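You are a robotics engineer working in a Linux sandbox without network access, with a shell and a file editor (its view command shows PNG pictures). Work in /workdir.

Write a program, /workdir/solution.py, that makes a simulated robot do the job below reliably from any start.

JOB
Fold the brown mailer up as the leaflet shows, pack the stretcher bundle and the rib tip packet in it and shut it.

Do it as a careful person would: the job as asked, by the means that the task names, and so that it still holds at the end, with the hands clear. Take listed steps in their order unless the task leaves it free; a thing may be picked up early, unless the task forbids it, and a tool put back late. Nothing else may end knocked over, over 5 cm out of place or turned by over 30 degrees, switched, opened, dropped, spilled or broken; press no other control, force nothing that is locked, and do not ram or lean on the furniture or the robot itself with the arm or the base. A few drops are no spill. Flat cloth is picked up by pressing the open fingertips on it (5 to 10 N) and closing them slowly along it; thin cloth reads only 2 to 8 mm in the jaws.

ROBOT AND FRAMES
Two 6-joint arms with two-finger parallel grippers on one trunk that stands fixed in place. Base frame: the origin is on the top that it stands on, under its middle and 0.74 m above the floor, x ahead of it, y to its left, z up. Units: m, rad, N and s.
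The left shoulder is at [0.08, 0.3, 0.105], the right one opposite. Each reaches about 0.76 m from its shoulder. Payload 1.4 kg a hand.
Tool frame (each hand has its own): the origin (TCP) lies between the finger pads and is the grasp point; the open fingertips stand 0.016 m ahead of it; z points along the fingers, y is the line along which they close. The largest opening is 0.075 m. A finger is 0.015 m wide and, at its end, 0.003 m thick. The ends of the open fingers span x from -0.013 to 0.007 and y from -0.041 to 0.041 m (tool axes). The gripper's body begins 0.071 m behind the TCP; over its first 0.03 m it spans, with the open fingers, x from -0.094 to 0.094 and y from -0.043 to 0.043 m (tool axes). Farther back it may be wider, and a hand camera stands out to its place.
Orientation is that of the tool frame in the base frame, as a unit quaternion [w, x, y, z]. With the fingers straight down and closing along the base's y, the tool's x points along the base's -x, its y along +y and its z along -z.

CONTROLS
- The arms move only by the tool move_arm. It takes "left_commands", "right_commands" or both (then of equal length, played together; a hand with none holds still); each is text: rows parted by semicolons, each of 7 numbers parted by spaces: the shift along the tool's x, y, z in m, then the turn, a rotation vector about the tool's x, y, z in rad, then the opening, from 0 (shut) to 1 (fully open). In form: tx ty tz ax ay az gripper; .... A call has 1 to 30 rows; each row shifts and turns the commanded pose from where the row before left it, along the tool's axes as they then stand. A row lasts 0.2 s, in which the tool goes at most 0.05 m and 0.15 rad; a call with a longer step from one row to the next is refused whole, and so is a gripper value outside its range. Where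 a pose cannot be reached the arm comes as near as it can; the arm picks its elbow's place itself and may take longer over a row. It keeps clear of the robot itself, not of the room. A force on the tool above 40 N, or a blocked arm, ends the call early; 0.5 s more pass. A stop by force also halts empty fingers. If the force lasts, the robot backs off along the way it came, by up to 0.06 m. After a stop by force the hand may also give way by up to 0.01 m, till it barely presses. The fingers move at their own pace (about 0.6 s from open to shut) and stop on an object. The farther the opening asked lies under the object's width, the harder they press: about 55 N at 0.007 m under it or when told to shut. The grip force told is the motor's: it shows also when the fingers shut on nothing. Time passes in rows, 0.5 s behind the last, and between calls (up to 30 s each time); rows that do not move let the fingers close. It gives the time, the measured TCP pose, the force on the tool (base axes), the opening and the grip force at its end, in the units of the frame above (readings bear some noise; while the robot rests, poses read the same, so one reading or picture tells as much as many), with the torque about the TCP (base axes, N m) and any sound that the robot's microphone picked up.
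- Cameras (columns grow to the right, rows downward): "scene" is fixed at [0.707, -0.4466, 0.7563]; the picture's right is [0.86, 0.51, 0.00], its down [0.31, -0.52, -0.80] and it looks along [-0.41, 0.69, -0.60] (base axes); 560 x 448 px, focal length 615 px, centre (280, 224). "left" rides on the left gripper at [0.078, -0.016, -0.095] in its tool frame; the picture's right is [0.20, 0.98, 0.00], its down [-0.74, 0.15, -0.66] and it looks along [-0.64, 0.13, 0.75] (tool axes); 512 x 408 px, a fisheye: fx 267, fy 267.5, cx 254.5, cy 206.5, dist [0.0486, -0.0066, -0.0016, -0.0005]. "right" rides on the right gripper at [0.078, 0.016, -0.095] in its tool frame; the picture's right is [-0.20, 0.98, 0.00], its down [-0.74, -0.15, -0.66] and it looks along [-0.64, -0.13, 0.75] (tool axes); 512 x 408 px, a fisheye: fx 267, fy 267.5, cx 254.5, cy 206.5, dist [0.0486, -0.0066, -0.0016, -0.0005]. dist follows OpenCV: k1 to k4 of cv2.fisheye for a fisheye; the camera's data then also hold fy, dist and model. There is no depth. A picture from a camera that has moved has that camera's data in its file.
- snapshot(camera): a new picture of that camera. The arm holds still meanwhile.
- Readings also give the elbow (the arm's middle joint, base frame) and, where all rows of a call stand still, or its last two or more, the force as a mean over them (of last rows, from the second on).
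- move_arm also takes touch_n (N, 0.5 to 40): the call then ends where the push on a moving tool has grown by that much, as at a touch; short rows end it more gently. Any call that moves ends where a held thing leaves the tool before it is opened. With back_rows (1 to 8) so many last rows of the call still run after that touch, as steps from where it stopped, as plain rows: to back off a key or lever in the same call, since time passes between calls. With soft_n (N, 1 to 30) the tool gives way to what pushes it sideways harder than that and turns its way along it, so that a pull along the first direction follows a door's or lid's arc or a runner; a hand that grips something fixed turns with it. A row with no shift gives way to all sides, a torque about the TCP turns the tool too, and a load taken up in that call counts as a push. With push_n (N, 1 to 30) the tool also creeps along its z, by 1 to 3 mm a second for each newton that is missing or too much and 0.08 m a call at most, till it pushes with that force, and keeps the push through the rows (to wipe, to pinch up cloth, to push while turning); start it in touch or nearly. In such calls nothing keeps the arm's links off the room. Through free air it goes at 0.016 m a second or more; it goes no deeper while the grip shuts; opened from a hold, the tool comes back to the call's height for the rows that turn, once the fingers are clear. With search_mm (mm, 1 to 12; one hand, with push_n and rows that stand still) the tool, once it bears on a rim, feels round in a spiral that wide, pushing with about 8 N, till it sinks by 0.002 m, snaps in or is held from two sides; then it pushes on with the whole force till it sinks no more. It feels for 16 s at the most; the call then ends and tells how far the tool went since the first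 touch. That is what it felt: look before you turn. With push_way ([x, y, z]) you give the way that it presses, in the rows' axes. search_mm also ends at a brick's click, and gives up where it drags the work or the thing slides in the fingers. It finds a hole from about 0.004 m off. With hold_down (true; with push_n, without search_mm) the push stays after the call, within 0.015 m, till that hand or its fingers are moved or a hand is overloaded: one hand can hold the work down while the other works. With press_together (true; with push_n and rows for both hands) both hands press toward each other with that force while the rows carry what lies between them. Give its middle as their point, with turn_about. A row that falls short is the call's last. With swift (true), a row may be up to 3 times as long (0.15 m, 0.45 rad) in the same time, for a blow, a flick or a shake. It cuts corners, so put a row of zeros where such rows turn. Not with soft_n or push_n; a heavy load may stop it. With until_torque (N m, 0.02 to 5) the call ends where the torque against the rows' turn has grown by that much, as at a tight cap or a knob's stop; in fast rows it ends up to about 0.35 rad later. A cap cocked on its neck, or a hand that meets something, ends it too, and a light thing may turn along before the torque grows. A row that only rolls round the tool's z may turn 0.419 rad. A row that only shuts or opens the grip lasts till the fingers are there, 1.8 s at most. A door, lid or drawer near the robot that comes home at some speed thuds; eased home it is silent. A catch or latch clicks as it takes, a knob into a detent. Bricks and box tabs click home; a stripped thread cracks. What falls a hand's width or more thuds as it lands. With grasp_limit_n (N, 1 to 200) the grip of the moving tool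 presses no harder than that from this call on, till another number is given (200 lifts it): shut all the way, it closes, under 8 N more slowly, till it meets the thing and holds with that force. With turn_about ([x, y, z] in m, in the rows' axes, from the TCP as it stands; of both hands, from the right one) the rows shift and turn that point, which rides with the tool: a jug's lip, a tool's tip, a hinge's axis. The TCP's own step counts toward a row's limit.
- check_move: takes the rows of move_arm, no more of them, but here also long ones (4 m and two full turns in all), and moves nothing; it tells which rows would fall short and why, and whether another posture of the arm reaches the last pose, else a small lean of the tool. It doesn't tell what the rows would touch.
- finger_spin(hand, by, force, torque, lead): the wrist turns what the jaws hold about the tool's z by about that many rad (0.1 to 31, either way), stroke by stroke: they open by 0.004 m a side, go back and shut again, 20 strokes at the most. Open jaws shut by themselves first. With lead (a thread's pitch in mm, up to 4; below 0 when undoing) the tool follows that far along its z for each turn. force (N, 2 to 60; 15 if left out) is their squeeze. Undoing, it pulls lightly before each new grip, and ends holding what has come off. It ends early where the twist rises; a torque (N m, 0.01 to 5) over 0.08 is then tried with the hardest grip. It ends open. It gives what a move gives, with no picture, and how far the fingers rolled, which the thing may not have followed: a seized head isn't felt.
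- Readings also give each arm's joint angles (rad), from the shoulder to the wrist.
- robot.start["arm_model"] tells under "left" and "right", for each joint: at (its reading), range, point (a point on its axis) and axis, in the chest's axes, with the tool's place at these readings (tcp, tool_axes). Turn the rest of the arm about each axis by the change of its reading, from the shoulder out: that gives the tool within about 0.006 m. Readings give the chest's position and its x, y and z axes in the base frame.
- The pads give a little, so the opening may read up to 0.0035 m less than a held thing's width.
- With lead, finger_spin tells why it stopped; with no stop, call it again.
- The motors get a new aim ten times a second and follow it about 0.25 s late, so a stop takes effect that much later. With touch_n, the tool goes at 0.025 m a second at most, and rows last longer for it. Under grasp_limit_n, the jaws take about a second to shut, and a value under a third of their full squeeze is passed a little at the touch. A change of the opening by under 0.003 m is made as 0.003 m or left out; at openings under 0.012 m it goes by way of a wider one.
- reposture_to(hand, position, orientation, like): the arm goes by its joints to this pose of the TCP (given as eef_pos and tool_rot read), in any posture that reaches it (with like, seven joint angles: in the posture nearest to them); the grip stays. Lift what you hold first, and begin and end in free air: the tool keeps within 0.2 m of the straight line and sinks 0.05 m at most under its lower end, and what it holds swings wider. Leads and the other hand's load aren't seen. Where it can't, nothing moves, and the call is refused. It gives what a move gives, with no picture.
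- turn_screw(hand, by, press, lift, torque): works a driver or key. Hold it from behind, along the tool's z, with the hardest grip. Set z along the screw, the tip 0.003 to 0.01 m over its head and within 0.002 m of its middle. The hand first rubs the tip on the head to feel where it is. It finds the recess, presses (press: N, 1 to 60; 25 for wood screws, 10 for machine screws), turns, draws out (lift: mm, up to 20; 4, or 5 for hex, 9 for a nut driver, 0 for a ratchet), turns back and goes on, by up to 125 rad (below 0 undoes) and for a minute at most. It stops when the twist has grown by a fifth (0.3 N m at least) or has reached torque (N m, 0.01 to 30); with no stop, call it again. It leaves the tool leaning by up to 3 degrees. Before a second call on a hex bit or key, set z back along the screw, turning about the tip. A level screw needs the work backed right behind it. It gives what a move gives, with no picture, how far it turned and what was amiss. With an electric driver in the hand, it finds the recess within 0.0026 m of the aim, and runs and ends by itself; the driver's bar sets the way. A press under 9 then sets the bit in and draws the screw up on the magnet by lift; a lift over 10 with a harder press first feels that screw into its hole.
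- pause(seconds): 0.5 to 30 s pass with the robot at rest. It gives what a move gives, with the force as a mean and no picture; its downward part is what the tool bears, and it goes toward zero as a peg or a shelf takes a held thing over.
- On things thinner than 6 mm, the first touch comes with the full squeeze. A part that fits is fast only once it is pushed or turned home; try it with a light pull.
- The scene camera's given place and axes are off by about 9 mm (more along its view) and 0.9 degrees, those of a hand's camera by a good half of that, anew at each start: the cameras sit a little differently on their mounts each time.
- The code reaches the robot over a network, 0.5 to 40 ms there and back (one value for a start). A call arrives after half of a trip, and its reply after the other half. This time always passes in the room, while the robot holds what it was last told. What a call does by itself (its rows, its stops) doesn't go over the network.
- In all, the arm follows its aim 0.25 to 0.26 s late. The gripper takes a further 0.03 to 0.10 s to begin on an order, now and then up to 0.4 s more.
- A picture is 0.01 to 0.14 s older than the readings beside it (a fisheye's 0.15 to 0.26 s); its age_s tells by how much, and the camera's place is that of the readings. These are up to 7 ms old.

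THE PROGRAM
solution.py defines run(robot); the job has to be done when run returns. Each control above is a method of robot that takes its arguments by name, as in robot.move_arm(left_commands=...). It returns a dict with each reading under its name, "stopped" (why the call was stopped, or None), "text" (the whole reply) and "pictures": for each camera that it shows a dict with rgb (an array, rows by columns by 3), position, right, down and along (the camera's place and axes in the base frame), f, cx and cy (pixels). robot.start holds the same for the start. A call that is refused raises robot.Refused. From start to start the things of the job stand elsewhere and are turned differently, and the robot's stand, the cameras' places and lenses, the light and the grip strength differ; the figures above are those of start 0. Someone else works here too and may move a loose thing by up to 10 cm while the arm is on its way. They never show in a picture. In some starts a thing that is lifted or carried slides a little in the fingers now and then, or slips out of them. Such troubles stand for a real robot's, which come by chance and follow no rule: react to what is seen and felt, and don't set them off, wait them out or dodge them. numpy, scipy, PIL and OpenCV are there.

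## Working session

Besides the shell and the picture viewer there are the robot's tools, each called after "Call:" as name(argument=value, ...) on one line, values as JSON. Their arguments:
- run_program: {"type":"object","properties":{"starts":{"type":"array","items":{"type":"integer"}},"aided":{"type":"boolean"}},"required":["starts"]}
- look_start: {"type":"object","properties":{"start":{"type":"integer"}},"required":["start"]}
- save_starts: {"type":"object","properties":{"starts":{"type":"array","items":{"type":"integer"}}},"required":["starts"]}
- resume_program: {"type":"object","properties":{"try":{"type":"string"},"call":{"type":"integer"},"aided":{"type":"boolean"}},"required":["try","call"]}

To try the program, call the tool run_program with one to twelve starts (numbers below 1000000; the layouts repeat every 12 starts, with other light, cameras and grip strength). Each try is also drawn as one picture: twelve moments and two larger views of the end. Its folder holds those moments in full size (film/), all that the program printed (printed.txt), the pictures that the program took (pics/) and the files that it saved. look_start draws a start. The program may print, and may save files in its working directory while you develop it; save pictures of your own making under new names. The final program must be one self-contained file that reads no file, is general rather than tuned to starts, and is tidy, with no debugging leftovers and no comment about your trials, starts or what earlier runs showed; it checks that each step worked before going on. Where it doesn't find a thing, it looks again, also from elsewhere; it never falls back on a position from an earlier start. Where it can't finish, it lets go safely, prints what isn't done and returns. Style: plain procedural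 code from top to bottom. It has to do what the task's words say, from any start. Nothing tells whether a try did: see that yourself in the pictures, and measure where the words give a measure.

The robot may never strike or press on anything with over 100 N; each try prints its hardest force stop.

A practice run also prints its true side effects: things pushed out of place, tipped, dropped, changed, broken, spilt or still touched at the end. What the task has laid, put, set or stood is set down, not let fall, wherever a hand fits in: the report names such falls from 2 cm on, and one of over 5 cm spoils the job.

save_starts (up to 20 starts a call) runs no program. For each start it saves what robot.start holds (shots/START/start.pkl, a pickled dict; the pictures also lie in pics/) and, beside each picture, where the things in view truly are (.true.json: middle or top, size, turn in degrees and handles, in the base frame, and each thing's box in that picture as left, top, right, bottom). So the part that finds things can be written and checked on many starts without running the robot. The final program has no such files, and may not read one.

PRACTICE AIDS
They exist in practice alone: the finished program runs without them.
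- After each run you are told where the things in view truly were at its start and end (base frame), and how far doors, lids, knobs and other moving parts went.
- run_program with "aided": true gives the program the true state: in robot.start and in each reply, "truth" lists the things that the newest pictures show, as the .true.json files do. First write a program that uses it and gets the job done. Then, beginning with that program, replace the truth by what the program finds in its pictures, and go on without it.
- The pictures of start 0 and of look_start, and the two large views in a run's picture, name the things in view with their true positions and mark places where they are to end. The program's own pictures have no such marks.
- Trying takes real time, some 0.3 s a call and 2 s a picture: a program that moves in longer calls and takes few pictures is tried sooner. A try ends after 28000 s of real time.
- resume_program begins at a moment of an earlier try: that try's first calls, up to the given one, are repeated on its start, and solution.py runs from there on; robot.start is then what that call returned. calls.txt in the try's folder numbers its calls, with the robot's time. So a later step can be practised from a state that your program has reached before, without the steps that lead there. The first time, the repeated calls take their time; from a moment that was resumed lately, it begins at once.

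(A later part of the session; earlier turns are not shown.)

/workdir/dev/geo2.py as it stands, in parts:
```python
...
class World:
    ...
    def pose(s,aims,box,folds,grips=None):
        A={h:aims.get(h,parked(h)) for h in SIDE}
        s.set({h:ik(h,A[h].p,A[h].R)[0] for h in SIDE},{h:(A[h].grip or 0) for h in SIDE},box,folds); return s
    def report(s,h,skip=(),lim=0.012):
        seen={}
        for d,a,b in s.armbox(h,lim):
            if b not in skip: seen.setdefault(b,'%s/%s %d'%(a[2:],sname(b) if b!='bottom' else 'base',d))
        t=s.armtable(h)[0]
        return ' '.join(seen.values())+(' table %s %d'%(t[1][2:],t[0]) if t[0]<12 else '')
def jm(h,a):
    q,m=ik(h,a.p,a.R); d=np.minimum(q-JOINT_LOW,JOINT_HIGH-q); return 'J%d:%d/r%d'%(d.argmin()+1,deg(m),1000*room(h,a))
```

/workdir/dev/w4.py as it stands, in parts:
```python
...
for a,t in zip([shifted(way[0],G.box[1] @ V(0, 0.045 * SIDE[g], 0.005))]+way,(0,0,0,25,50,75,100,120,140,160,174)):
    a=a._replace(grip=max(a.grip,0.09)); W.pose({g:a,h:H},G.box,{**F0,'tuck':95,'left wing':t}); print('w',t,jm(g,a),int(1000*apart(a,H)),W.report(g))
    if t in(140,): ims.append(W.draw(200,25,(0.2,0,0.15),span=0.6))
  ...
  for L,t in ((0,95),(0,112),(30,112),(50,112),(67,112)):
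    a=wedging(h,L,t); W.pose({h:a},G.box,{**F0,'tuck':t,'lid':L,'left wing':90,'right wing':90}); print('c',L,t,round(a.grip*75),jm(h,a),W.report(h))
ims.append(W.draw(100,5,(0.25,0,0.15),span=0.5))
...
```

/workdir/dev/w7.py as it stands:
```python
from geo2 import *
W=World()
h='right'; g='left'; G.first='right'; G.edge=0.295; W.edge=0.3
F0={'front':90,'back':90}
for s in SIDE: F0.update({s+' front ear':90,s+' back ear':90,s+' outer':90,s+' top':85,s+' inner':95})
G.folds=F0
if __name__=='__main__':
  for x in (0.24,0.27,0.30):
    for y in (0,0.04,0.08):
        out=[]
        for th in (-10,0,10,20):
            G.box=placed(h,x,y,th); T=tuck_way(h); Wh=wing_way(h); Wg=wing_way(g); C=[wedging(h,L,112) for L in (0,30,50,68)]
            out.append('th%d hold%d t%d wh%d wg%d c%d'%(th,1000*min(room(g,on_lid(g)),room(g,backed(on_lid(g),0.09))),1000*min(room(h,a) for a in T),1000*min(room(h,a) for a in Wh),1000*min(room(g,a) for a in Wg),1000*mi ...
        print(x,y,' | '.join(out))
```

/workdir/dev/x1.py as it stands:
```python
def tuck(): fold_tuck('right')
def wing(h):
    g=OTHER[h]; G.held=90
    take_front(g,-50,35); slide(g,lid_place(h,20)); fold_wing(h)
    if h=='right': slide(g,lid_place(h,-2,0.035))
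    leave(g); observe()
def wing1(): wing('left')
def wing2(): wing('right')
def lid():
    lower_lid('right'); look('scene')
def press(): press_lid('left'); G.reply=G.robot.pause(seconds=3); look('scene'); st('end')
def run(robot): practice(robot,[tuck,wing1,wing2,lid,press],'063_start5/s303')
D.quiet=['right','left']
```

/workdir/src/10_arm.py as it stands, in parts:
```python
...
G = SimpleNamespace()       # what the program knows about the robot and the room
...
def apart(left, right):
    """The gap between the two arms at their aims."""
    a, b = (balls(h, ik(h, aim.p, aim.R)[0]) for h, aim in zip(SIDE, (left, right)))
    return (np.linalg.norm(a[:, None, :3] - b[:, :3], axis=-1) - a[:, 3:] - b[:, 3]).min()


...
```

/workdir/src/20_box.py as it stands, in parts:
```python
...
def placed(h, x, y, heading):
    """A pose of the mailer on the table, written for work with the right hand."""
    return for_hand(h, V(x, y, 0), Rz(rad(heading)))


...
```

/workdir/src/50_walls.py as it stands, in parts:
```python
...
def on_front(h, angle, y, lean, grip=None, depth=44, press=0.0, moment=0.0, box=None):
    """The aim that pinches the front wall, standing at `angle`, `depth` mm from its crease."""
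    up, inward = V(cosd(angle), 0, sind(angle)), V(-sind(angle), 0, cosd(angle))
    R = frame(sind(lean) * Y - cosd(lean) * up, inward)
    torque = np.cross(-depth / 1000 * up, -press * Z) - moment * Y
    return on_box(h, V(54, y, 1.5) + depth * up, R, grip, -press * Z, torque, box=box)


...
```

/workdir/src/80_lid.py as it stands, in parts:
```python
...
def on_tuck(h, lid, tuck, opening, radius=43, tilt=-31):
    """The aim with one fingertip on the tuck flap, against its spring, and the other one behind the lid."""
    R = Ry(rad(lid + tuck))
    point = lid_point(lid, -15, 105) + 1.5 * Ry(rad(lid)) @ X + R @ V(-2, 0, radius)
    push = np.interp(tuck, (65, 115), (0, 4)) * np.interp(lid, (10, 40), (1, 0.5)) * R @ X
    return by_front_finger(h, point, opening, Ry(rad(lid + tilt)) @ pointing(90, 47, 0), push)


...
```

Call:
resume_program(try="063_start5", call=303, aided=true)

```text
start 5: the program ran to its end; ended at 793 s after 88 calls; force stops 0; side effects: none; picture: runs/068_start5/film.png
truly, at the start (base frame, m): brown mailer middle [0.166, 0.118, 0.002], turned 87.0 degrees; stretcher bundle middle [0.071, 0.634, 0.018], turned 77.0 degrees; brown mailer inside top [0.162, 0.118, 0.003], turned 87.0 degrees; rib tip packet middle [0.034, 0.496, 0.019], turned -12.0 degrees; brown mailer right front ear middle [0.258, 0.234, 0.002], turned to -0.0 degrees (shut 90.0, open 0.0); brown mailer right inner wall middle [0.178, 0.319, 0.002], turned to 0.0 degrees (shut 90.0, open 0.0); brown mailer right wall top middle [0.176, 0.285, 0.002], turned to 0.0 degrees (shut 90.0, open 0.0); brown mailer right outer wall middle [0.174, 0.25, 0.002], turned to -0.0 degrees (shut 90.0, open 0.0); brown mailer front wall middle [0.251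, 0.113, 0.002], turned to 0.0 degrees (shut 90.0, open 0.0); brown mailer right back ear middle [0.09, 0.244, 0.002], turned to 0.0 degrees (shut 90.0, open 0.0); brown mailer left inner wall middle [0.154, -0.084, 0.002], turned to 0.0 degrees (shut 90.0, open 0.0); brown mailer left front ear middle [0.243, -0.008, 0.002], turned to -0.0 degrees (shut 90.0, open 0.0); brown mailer left wall top middle [0.156, -0.049, 0.002], turned to 0.0 degrees (shut 90.0, open 0.0); brown mailer back wall middle [0.081, 0.123, 0.002], turned to -0.0 degrees (shut 90.0, open 0.0); brown mailer left outer wall middle [0.158, -0.015, 0.002], turned to -0.0 degrees (shut 90.0, open 0.0); brown mailer right lid wing middle [0.004, 0.24, 0.002], turned to 0.0 degrees (shut 90.0, open 0.0)
truly, at the end (base frame, m): brown mailer middle [0.252, -0.016, 0.002], turned 127.0 degrees; stretcher bundle middle [0.266, 0.002, 0.012], turned -55.0 degrees; brown mailer inside top [0.249, -0.018, 0.003], turned 127.0 degrees; rib tip packet middle [0.213, -0.007, 0.013], turned 121.0 degrees; goods board middle [0.059, 0.59, 0.005], turned -15.0 degrees; brown mailer left lid wing middle [0.295, -0.096, 0.105], turned to 88.1 degrees (shut 90.0, open 0.0); brown mailer left wall top middle [0.31, -0.094, 0.065], turned to 81.3 degrees (shut 90.0, open 0.0); brown mailer left outer wall middle [0.312, -0.097, 0.033], turned to 89.6 degrees (shut 90.0, open 0.0)
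truly, parts that move: brown mailer right front ear turns from 90 (shut) to 0 (open) degrees: -0 at the start, -0 to -0 on the way, -0 at the end; brown mailer right inner wall turns from 90 (shut) to 0 (open) degrees: 0 at the start, 0 to 87.9 on the way, 87.9 at the end; brown mailer right wall top turns from 90 (shut) to 0 (open) degrees: 0 at the start, 0 to 92.3 on the way, 91.5 at the end; brown mailer right outer wall turns from 90 (shut) to 0 (open) degrees: -0 at the start, -0 to 89.6 on the way, 89.6 at the end; brown mailer front wall turns from 90 (shut) to 0 (open) degrees: 0 at the start, 0 to 91.2 on the way, 90.5 at the end; brown mailer right back ear turns from 90 (shut) to 0 (open) degrees: 0 at the start, 0 to 0 on the way, 0 at the end; brown mailer left inner wall turns from 90 (shut) to 0 (open) degrees: 0 at the start, 0 to 0 on the way, 0 at the end; brown mailer left front ear turns from 90 (shut) to 0 (open) degrees: -0 at the start, -0 to -0 on the way, -0 at the end
6,29,0 th -2 |fw=91 bw=91 l=8 lt=99 Llw=89 Rlw=88 | r tip [-31 -14 149] err [1 1 3] 0deg w56.3
   tuck angle 102 r 48
368 arc box 236,29,0 th -2 |fw=91 bw=91 l=7 lt=109 Llw=89 Rlw=88 | r tip [-32 -14 145] err [0 1 5] 1deg w48.6
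   tuck angle 109 r 45
   tuck angle 109 r 45
369 lowered box 236,29,0 th -2 |fw=91 bw=91 l=11 lt=116 Llw=89 Rlw=88 | r tip [-25 -14 140] err [-1  1  2] 1deg w48.6
370 lowered box 236,29,0 th -2 |fw=90 bw=91 l=11 lt=121 Llw=89 Rlw=88 | r tip [-17 -13 132] err [-5  2  1] 2deg w48.6
371 lowered box 238,29,0 th -2 |fw=90 bw=91 l=12 lt=128 Llw=89 Rlw=88 | r tip [-15 -12 124] err [-11   2   1] 2deg w47.9
372 lowered box 240,29,0 th -1 |fw=90 bw=91 l=10 lt=128 Llw=89 Rlw=88 | r tip [-15 -13 116] err [-17   2   3] 3deg w47.9
373 lowered box 241,29,0 th -1 |fw=90 bw=91 l=16 lt=126 Llw=89 Rlw=88 | r tip [-11 -14 109] err [-20   2   7] 4deg w48.3
374 lowered box 241,29,0 th -1 |fw=90 bw=91 l=26 lt=126 Llw=89 Rlw=88 | r tip [ -4 -14 101] err [-18   2  11] 4deg w48.6
375 lowered box 241,29,0 th -1 |fw=90 bw=91 l=37 lt=126 Llw=89 Rlw=88 | r tip [  1 -14  91] err [-17   2  14] 4deg w48.6
376 more box 241,29,0 th -1 |fw=90 bw=91 l=38 lt=125 Llw=89 Rlw=88 | r tip [  1 -15  88] err [-16   1  10] 4deg w48.6
377 more box 241,29,0 th -1 |fw=90 bw=91 l=40 lt=126 Llw=89 Rlw=88 | r tip [  2 -15  84] err [-16   1   7] 4deg w48.6
378 more box 241,29,0 th -1 |fw=90 bw=91 l=42 lt=127 Llw=89 Rlw=88 | r tip [  1 -15  80] err [-16   0   3] 5deg w48.6
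379 more box 241,29,0 th -1 |fw=90 bw=91 l=42 lt=127 Llw=89 Rlw=88 | r tip [  1 -15  81] err [-16   0   3] 5deg w48.6
380 == lid done box 241,29,0 th -1 |fw=90 bw=91? l=42? lt=127 Llw=89 Rlw=88
382 held box 241,28,0 th -1 |fw=90 bw=91? l=42? lt=126 Llw=89 Rlw=88 | r tip [  2 -14  79] err [-16   0   2] 5deg w49.3 | l tip [ 37  51 109] err [15 -4 12] 5deg w0.0
383 alone box 244,27,0 th 5 |fw=90 bw=91? l=42? lt=119 Llw=89 Rlw=88 | r tip [ 16 -16 128] err [-1 -1 -9] 1deg w72.1 | l tip [ 34  53 101] err [ 9 -1  4] 3deg w0.0
385 top 78 2 box 249,1,0 th 33 |fw=90 bw=91? l=42? lt=82 Llw=88 Rlw=88 | l tip [61 65 76] err [ 1  6 -8] 1deg w0.0
386 top 90 4 box 242,-12,0 th 36 |fw=90 bw=91? l=42? lt=99 Llw=88 Rlw=88 | l tip [80 68 57] err [ 2  7 -9] 1deg w0.0
387 top 90 10 box 242,-12,0 th 36 |fw=90 bw=91? l=42? lt=103 Llw=88 Rlw=88 | l tip [80 70 51] err [  2   9 -15] 3deg w0.0
391 end box 241,-13,0 th 37 |fw=90? bw=91? l=42? lt=75? Llw=88? Rlw=88
391 == press done box 241,-13,0 th 37 |fw=90? bw=91? l=42? lt=75? Llw=88? Rlw=88
```

```bash
cd /workdir && head -24 $(ls -d runs/*_start5 | tail -1)/printed.txt | cut -c1-170
```

```text
307 lid held box 235,-17,0 th -17 |fw=90 bw=90 | l tip [-55  63 113] err [ 1  2 -3] 0deg w2.1
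310 follow [0. 0. 0.] box 235,-17,0 th -17 |fw=90 bw=90 lt=2 | r tip [-81 -35 207] err [-2  1 -6] 1deg w44.8 | l tip [-56  63 113] err [ 0  1 -3] 0deg w2.1
   tuck angle -1 r 37
311 follow [ 0.1 -1.3  2.1] box 240,-16,0 th -15 |fw=90 bw=90 lt=10 | r tip [-68 -37 207] err [ 3 -1 -1] 1deg w54.6 | l tip [-54  62 112] err [ 4  1 -4] 3deg w2.1
   tuck angle 19 r 40
312 follow [ 1.6 -2.   2.6] box 242,-16,0 th -14 |fw=90 bw=91 l=2 lt=17 | r tip [-66 -37 205] err [-2 -2  8] 1deg w65.1 | l tip [-53  63 112] err [ 6  1 -4] 4deg w2.1
   tuck angle 27 r 40
313 follow [ 5.6 -1.5 -0.6] box 242,-16,0 th -14 |fw=90 bw=91 l=2 lt=61 | r tip [-48 -36 186] err [9 0 6] 3deg w69.6 | l tip [-53  63 112] err [ 6  1 -4] 4deg w2.4
   tuck angle 65 r 42
314 follow [ 6.5 -0.7 -2.6] box 242,-16,0 th -14 |fw=90 bw=91 l=2 lt=96 | r tip [-44 -35 165] err [12  0  0] 3deg w69.6 | l tip [-53  63 112] err [ 6  1 -3] 4deg w2.1
   tuck angle 93 r 42
315 follow [ 6.4 -0.7 -2.7] box 242,-16,0 th -14 |fw=90 bw=91 lt=106 | r tip [-44 -35 159] err [13  1  0] 3deg w70.0 | l tip [-53  63 112] err [ 6  1 -4] 4deg w2.1
   tuck angle 102 r 44
316 follow [ 6.4 -0.9 -2.5] box 239,-17,0 th -15 |fw=90 bw=90 lt=110 | r tip [-33 -37 150] err [21 -2 -4] 6deg w70.0 | l tip [-54  63 113] err [ 3  1 -3] 2deg w2.1
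   tuck angle 109 r 58
317 follow [ 3.3 -0.1 -1.5] box 238,-17,0 th -16 |fw=90 bw=90 lt=119 | r tip [-40 -38 144] err [16 -2 -4] 4deg w70.3 | l tip [-55  63 113] err [ 2  1 -3] 1deg w2.1
   tuck angle 118 r 55
   see: err [1 1 0] [0 0 0] l+4
324 == tuck done box 237,-17,0 th -16 |fw=90? bw=90? lt=60?
327 front taken box 240,-19,0 th -15 |fw=90 bw=90 lt=60 | r tip [ 53 -41  36] err [3 2 4] 1deg w2.4
   see: err [1 1 0] [0 0 2] 
331 behind box 240,-6,0 th -19 |fw=91 bw=90 lt=60 | l tip [-96 126 112] err [ 0  2 -2] 1deg w40.3
332 wing box 240,-6,0 th -19 |fw=91 bw=91 l=5 lt=60 Llw=40 | l tip [-58 121 108] err [-2  3 -5] 1deg w59.8
333 wing box 241,-6,0 th -19 |fw=91 bw=90 l=-2 lt=60 Llw=130 | l tip [-53  69 112] err [-8 -2 -2] 2deg w49.7
```

```bash
cd /workdir/dev && python3 - <<'E'
from w7 import *
G.box=placed('right',0.24,0.03,0); G.held=90
for y,lean in ((-50,35),(-60,45),(-60,55),(-30,35),(-65,35)):
    a=on_front('left',90,y,lean,0.04); out=[]
    for L in (0,12,20,30,40):
        F=dict(F0,lid=L,tuck=115,**{'left wing':88,'right wing':88}); b=on_tuck('right',L,115,48)
        W.pose({'left':a,'right':b},G.box,F); out.append('L%d %s ap%d'%(L,W.report('left',skip=('front','bottom','left front ear','left outer'),lim=0.02),1000*apart(a,b)))
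    print(y,lean,jm('left',a),' | '.join(out))
E
```

```text
-50 35 J3:50/r119 L0 plate/Llw 0 plate/lt 12 f1-/Liw 16 f1+/Lwt 17 ap54 | L12 plate/Llw -6 plate/lt -4 f1-/Liw 16 f1+/Lwt 17 ap39 | L20 plate/Llw -15 plate/lt -13 f1-/Liw 16 f1+/Lwt 17 ap30 | L30 plate/Llw -19 plate/lt -17 plate/l 11 f1-/Liw 16 f1+/Lwt 17 ap20 | L40 plate/lt -19 plate/Llw -18 plate/l -4 f1-/Liw 16 f1+/Lwt 17 ap8
-60 45 J3:42/r96 L0 f1-/Liw 2 f1-/Lwt 2 plate/Llw 9 plate/lt 12 ap72 | L12 plate/Llw -6 plate/lt -3 f1-/Liw 2 f1-/Lwt 2 ap60 | L20 plate/Llw -13 plate/lt -8 f1-/Liw 2 f1-/Lwt 2 ap53 | L30 plate/Llw -11 plate/lt -10 f1-/Liw 2 f1-/Lwt 2 plate/l 11 ap45 | L40 plate/lt -13 plate/Llw -12 plate/l -4 f1-/Liw 2 f1-/Lwt 2 ap35
-60 55 J3:36/r81 L0 f1-/Liw -5 f1-/Lwt -5 plate/Llw 9 plate/lt 13 ap86 | L12 plate/Llw -6 f1-/Liw -5 f1-/Lwt -5 plate/lt 1 ap75 | L20 plate/Llw -6 f1-/Liw -5 f1-/Lwt -5 plate/lt -2 ap68 | L30 f1-/Liw -5 f1-/Lwt -5 plate/Llw -5 plate/lt -4 plate/l 11 ap62 | L40 f1-/Llw -9 plate/lt -8 f1-/Liw -5 f1-/Lwt -5 plate/l -4 ap53
-30 35 J3:52/r129 L0 plate/Llw 9 plate/lt 12 ap44 | L12 plate/Llw -5 plate/lt -4 ap27 | L20 plate/lt -13 plate/Llw -5 ap18 | L30 plate/lt -22 plate/Llw -6 plate/l 11 ap5 | L40 plate/lt -23 plate/Llw -6 plate/l -4 ap-8
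-65 35 J3:48/r112 L0 f1-/Liw 4 f1+/Lwt 5 plate/Llw 9 plate/lt 12 ap63 | L12 plate/Llw -6 plate/lt -4 f1-/Liw 4 f1+/Lwt 5 ap49 | L20 plate/Llw -14 plate/lt -10 f1-/Liw 4 f1+/Lwt 5 ap41 | L30 plate/Llw -13 plate/lt -12 f1-/Liw 4 f1+/Lwt 5 plate/l 11 ap32 | L40 plate/lt -15 plate/Llw -13 plate/l -4 f1-/Liw 4 f1+/Lwt 5 ap22
```

```bash
cd /workdir && ls && wc -l src/*.py dev/dbg.py dev/x1.py && cat src/10_arm.py
```

```text
__pycache__
dev
pics
runs
shots
solution.py
src
start0
  359 src/10_arm.py
  110 src/20_box.py
  214 src/30_see.py
  120 src/40_start.py
  189 src/50_walls.py
  175 src/60_sides.py
  157 src/70_goods.py
  147 src/80_lid.py
   72 dev/dbg.py
   13 dev/x1.py
 1556 total
"""Fold the mailer, pack the two goods in it and shut it."""
import itertools
import re
from collections import namedtuple
from types import SimpleNamespace

import cv2
import numpy as np
from scipy.optimize import least_squares
from scipy.spatial.distance import cdist
from scipy.spatial.transform import Rotation

rad, deg = np.radians, np.degrees
SIDE = {'left': 1, 'right': -1}
OTHER = {'left': 'right', 'right': 'left'}
X, Y, Z = np.eye(3)
ZERO = np.zeros(3)
G = SimpleNamespace()       # what the program knows about the robot and the room


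class Failed(Exception):
    """A step did not work."""


# ---------------------------------------------------------------- geometry

def V(*values):
    return np.array(values, float)


def unit(v):
    return v / (np.linalg.norm(v, axis=-1, keepdims=True) + 1e-12)


def sind(a):
    return np.sin(rad(a))


def cosd(a):
    return np.cos(rad(a))


def Rx(a):
    c, s = np.cos(a), np.sin(a)
    return np.array([[1, 0, 0], [0, c, -s], [0, s, c]])


def Ry(a):
    c, s = np.cos(a), np.sin(a)
    return np.array([[c, 0, s], [0, 1, 0], [-s, 0, c]])


def Rz(a):
    c, s = np.cos(a), np.sin(a)
    return np.array([[c, -s, 0], [s, c, 0], [0, 0, 1]])


def turn_of(R):
    return Rotation.from_matrix(R).as_rotvec()


def turned(v):
    return Rotation.from_rotvec(v).as_matrix()


def frame(z, y):
    """Tool axes with the fingers along z, closing as nearly along y as they can."""
    z = unit(z)
    y = unit(y - z * (y @ z))
    return np.column_stack([np.cross(y, z), y, z])


def downward(heading, lean=0, toward=None):
    """Fingers down, the camera's side facing away from `heading`; the tips lean `toward` a heading (degrees)."""
    toward = heading if toward is None else toward
    return turned(rad(lean) * V(sind(toward), -cosd(toward), 0)) @ Rz(rad(heading)) @ Ry(np.pi)


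# ---------------------------------------------------------------- the arms

JOINT_LOW = V(-2.583, -1.536, 0.035, -1.536, 0.035, -2.059)
JOINT_HIGH = V(3.019, 2.059, 3.054, 1.536, 3.107, 2.059)
STIFFNESS = V(80, 80, 80, 10, 11, 10)       # N m / rad
UPPER_ARM, FOREARM, WRIST, HAND = 0.264, V(-0.06, 0, 0.245), 0.074, V(0.044, 0, 0.1663)
TIP = V(0.002, 0, 0.015)                    # the shut fingers' end, in the tool frame


def foot(h):
    return V(0.06, 0.3 * SIDE[h], 0.105)


def links(h, q):
    """Each joint's point and axis, and the tool's pose."""
    s = SIDE[h]
    R1 = Rz(-s * q[0])
    R2 = R1 @ Ry(q[1])
    R3 = R2 @ Ry(q[2])
    R4 = R3 @ Ry(q[3])
    R5 = R4 @ Rx(-s * (q[4] - np.pi / 2))
    R6 = R5 @ Rz(-s * q[5])
    p2 = foot(h) + 0.02 * R1[:, 0]
    p3 = p2 + UPPER_ARM * R2[:, 2]
    p4 = p3 + R3 @ FOREARM
    p5 = p4 + WRIST * R4[:, 2]
    axes = [-s * Z, R2[:, 1], R2[:, 1], R2[:, 1], -s * R4[:, 0], -s * R6[:, 2]]
    return np.array([foot(h), p2, p3, p4, p5, p5]), np.array(axes), p5 + R6 @ HAND, R6


def fk(h, q):
    return links(h, q)[2:]


def ik(h, p, R):
    """The joint angles for a tool pose, and how far they are from their limits."""
    s = SIDE[h]
    d = p - R @ HAND - foot(h)
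    yaw = np.arctan2(d[1], d[0])
    M = Rz(-yaw) @ R
    pitch = np.arctan2(M[0, 2], M[2, 2]) % (2 * np.pi)
    M = Ry(-pitch) @ M
    side = np.arctan2(-M[1, 2], M[2, 2])
    M = Rx(-side) @ M
    r, z = np.hypot(d[0], d[1]) - 0.02 - WRIST * np.sin(pitch), d[2] - WRIST * np.cos(pitch)
    fore = np.linalg.norm(FOREARM)
    stretch = (r * r + z * z - UPPER_ARM ** 2 - fore ** 2) / (2 * UPPER_ARM * fore)
    bend = np.arccos(np.clip(stretch, -1, 1))
    q2 = np.arctan2(r, z) - np.arctan2(fore * np.sin(bend), UPPER_ARM + fore * np.cos(bend))
    q3 = bend + np.arctan2(-FOREARM[0], FOREARM[2])
    q = V(-s * yaw, q2, q3, pitch - q2 - q3, np.pi / 2 - s * side, -s * np.arctan2(M[1, 0], M[0, 0]))
    return q, min((q - JOINT_LOW).min(), (JOINT_HIGH - q).min(), 2 * (0.97 - stretch))


def balls(h, q):
    """The arm as a set of balls: middle and radius."""
    points, axes, p, R = links(h, q)
    elbow, wrist = points[2], points[3]
    found = [[*(elbow + (wrist - elbow) * t), 0.05] for t in (0, 0.25, 0.5, 0.75)]
    found += [[*wrist, 0.042], [*(points[4] + 0.068 * SIDE[h] * axes[4]), 0.043]]
    for x, z, radius in ((-44, -170, 40), (-44, -125, 36), (-70, -85, 46), (-20, -85, 46), (84, -105, 22),
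                         (35, -110, 15), (-25, -45, 32), (-3, -5, 18)):
        found.append([*(p + R @ V(x, 0, z) / 1000), radius / 1000])
    return np.array(found)


def room(h, aim):
    """How much room an arm has at an aim, in m: to its joints' limits, the trunk and both arms' feet."""
    q, spare = ik(h, aim.p, aim.R)
    body = balls(h, q)[4:]
    posts = np.array([(0, 0, 0.045), (*foot(h)[:2], 0.095), (*foot(OTHER[h])[:2], 0.05)])
    gaps = np.linalg.norm(body[:, None, :2] - posts[:, :2], axis=-1) - body[:, 3:] - posts[:, 2]
    return min(spare / 4, gaps.min())


def apart(left, right):
    """The gap between the two arms at their aims."""
    a, b = (balls(h, ik(h, aim.p, aim.R)[0]) for h, aim in zip(SIDE, (left, right)))
    return (np.linalg.norm(a[:, None, :3] - b[:, :3], axis=-1) - a[:, 3:] - b[:, 3]).min()


def read_pose(h):
    w, x, y, z = G.reply[h + '_tool_rot']
    return np.array(G.reply[h + '_eef_pos']), Rotation.from_quat([x, y, z, w]).as_matrix()


def read_joints(h):
    return ik(h, *read_pose(h))[0]


def tool(h):
    """Where the tool truly is: the joints' readings are off by G.offset."""
    return fk(h, read_joints(h) + G.offset[h])


def width(h):
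    return G.reply[h + '_width']


# A true tool pose, the opening (None: as it is), and the force and torque that the tool is to exert there.
Aim = namedtuple('Aim', 'p R grip force torque', defaults=(None, ZERO, ZERO))


def orders(h, aim):
    """The joint readings to ask for, such that the soft arm stands at the aim under its load."""
    q = ik(h, aim.p, aim.R)[0]
    points, axes, _, _ = links(h, q)
    load = (axes * (np.cross(aim.p - points, aim.force) + aim.torque)).sum(1)
    return q + load / STIFFNESS - G.offset[h]


def between(a, b, t):
    def mix(u, v):
        return u + (v - u) * t
    return Aim(mix(a.p, b.p), a.R @ turned(t * turn_of(a.R.T @ b.R)), b.grip,
               mix(a.force, b.force), mix(a.torque, b.torque))


def rows_needed(a, b, step):
    """How many rows take pose a to pose b, at `step` m or 3 * `step` rad a row."""
    far = max(np.linalg.norm(b[0] - a[0]), np.linalg.norm(turn_of(a[1].T @ b[1])) / 3)
    return max(1, int(np.ceil(far / step)))


def play(tracks, **options):
    """Send each hand's list of aims as rows. Returns False where a touch ended them early."""
    plan = []
    now = dict(G.command)
    for number, aims in enumerate(zip(*tracks.values())):
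        poses = {h: fk(h, orders(h, aim)) for h, aim in zip(tracks, aims)}
        n = max(rows_needed(now[h], poses[h], 0.047) for h in tracks)
        plan += [(number, {h: between(Aim(*now[h]), Aim(*poses[h], aim.grip), (i + 1) / n) for h, aim in zip(tracks, aims)})
                 for i in range(n)]
        now.update(poses)
    while plan:
        part, plan, rows = plan[:30], plan[30:], {h: [] for h in tracks}
        for _, row in part:
            for h, aim in row.items():
                p, R = G.command[h]
                G.command[h] = aim.p, aim.R
                G.grip[h] = G.grip[h] if aim.grip is None else aim.grip
                values = [*R.T @ (aim.p - p), *turn_of(R.T @ aim.R), G.grip[h]]
                rows[h].append(' '.join('%.6f' % v for v in values))
        G.reply = G.robot.move_arm(**{h + '_commands': ';'.join(rows[h]) for h in rows}, **options)
        G.heard += str(G.reply.get('heard', ''))
        trouble = G.reply['stopped'] or next((v for k, v in G.reply.items() if 'reach' in k), None)
        if trouble:
            # A stop takes the arms' pressure off: their commands are then their readings.
            slack = [h for h in SIDE if h in tracks or np.linalg.norm(G.reply[h + '_contact_force']) < 2]
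            G.command.update({h: read_pose(h) for h in slack})
            if 'left the tool' in trouble:
                G.heard += 'slip'
                row = re.search(r'row (\d+)', trouble)
                number = part[min(int(row[1]), len(part)) - 1 if row else -1][0]
                rest = {h: aims[number:] for h, aims in tracks.items()}
                count = min(len(aims) for aims in rest.values())
                return play({h: rest.get(h, [G.aim[h]] * count) for h in slack}, **options)
            G.aim.update({h: Aim(*tool(h)) for h in slack})
            if 'touch_n' in options and G.reply['stopped']:
                return False
            raise Failed('a move ended early: %s' % trouble)
    for h in tracks:
        G.aim[h] = tracks[h][-1]._replace(grip=None)
    return True


def move(step=0.04, options={}, **ways):
    """Take one hand or both along straight lines through their aims (equally many for both)."""
    tracks = {h: [] for h in ways}
    last = dict(G.aim)
    for aims in zip(*ways.values()):
        n = max(rows_needed(last[h], aim, step) for h, aim in zip(ways, aims))
        for h, aim in zip(ways, aims):
            tracks[h] += [between(last[h], aim, (i + 1) / n) for i in range(n)]
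            last[h] = aim
    return play(tracks, **options)


def go(h, *aims, step=0.04, **options):
    return move(step, options, **{h: aims})


def follow(h, aims, enough, limit=7.0):
    """Go through aims on a thing that the other hand holds, pushing harder where the soft arms give way.

    Ends as soon as the tool's pose on that thing is `enough`, and tells whether it came so far."""
    g, extra = OTHER[h], ZERO
    p0, R0 = tool(g)
    for aim in aims:
        go(h, aim._replace(force=aim.force + extra), step=0.01)
        st('follow %s' % extra.round(1), h, g)
        (p, R), (held, turn) = tool(h), tool(g)
        p, R = p0 + R0 @ turn.T @ (p - held), R0 @ turn.T @ R
        if enough(p, R):
            return True
        points, axes, _, _ = links(h, ik(h, aim.p, aim.R)[0])
        levers = np.cross(axes, aim.p - points)
        extra = extra + 0.8 * np.linalg.solve(levers.T / STIFFNESS @ levers, aim.p - p)
        extra *= min(1, limit / np.linalg.norm(extra))
    return False


FINGER_BALLS = np.array([(1, 1, 11, 6), (-3, 2, 0, 10), (-10, 4, -17, 16), (-8, 9, -40, 16), (-36, 9, -42, 18),
                         (-8, 11, -62, 16), (-42, 11, -62, 16), (-76, 11, -60, 19)]) / 1000
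BODY_BALLS = np.array([(x, y, -86, 23) for x in (-76, -43, -10) for y in (-24, 24)] + [(84, 16, -105, 21), (84, -16, -105, 21),
                      (55, 0, -108, 16), (25, 0, -112, 14), (-44, 0, -125, 34), (-44, 0, -165, 36)]) / 1000


def clearance(h, q, opening, obstacles, load=0.0):
    """How far an arm is from the table and from some balls; what it holds stands out by `load` on either side."""
    fingers = FINGER_BALLS + opening * V(0, 0.0375, 0, 0)
    held = np.linspace((-load, 0, 0.01, 0.025), (load, 0, 0.01, 0.025), 7 * (load > 0))
    hand, (p, R) = np.vstack([fingers, fingers * [1, -1, 1, 1], BODY_BALLS, held]), fk(h, q)
    arm = np.vstack([balls(h, q)[:6], np.column_stack([p + hand[:, :3] @ R.T, hand[:, 3]])])
    gaps = cdist(arm[:, :3], obstacles[:, :3]) - arm[:, 3:] - obstacles[:, 3]
    return min(gaps.min(), (arm[:, 2] - arm[:, 3] + (arm[:, 0] - arm[:, 3] > G.edge)).min())


def route(h, aim, load):
    """Joint angles on a way to an aim that stays clear of the mailer, the goods and the other arm."""
    start, end, other = (ik(g, a.p, a.R)[0] for g, a in ((h, G.aim[h]), (h, aim), (OTHER[h], G.aim[OTHER[h]])))
    obstacles = np.vstack([things_in_the_way(), balls(OTHER[h], other)])
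    opening = G.grip[h] if aim.grip is None else aim.grip

    def free(q):
        return V(clearance(h, q, opening, obstacles, load), room(h, Aim(*fk(h, q))))

    ends, random, best = (free(start), free(end)), np.random.default_rng(0), (-9, None)
    for spread in np.linspace(0, 0.6, 600):
        shares, noise = np.sort(random.uniform(0.1, 0.9, (2, 1)), 0), random.normal(size=6) + random.normal(size=(2, 6)) / 2
        corners = [start, *(start + (end - start) * shares + spread * noise * V(0.5, 0.7, 0.7, 1, 0.6, 0.6)), end]
        way = [q for a, b in zip(corners, corners[1:]) for q in np.linspace(a, b, 2 + int(np.abs(b - a).max() / 0.05))[1:]]
        worst = 9
        for k in random.permutation(len(way)):
            needed = np.minimum(*(gap + 0.05 * np.abs(way[k] - q).max() for gap, q in zip(ends, (start, end))))
            worst = min(worst, (free(way[k]) - np.minimum(needed, 0.025)).min())
            if worst < best[0]:
                break
        best = max(best, (worst, way), key=lambda found: found[0])
        if best[0] > -0.003:
            break
    if best[0] < -0.004: print('   tight route', h, round(1000 * best[0]), (1000 * np.array(ends)).round().tolist())
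    return best[1][::-2][::-1]


def swing(h, aim, load=0.0):
    """Go through free air by the joints, which avoids their limits on the way."""
    play({h: [Aim(*fk(h, q), aim.grip) for q in route(h, aim, load)]})


def set_grip(h, opening, **options):
    play({h: [G.aim[h]._replace(grip=opening)]}, **options)


def shifted(aim, by):
    return aim._replace(p=aim.p + by)


def backed(aim, distance):
    """The aim drawn back along its fingers."""
    return shifted(aim, -distance * aim.R[:, 2])


def anchor(h, aim):
    """Go to an aim in free air in a way that also tells exactly what the arm's command is."""
    p, R = fk(h, orders(h, aim))
    x, y, z, w = Rotation.from_matrix(R).as_quat().tolist()
    G.reply = G.robot.reposture_to(hand=h, position=p.tolist(), orientation=[w, x, y, z])
    G.command[h], G.aim[h] = (p, R), aim._replace(grip=None)


def for_hand(h, p, R):
    """Poses are written for the right hand; the left one takes their mirror image."""
    M = np.diag([1.0, -SIDE[h], 1.0])
    return M @ p, M @ R @ M


def parked(h):
    return Aim(*for_hand(h, V(0.24, -0.52, 0.13), downward(-45)))
```

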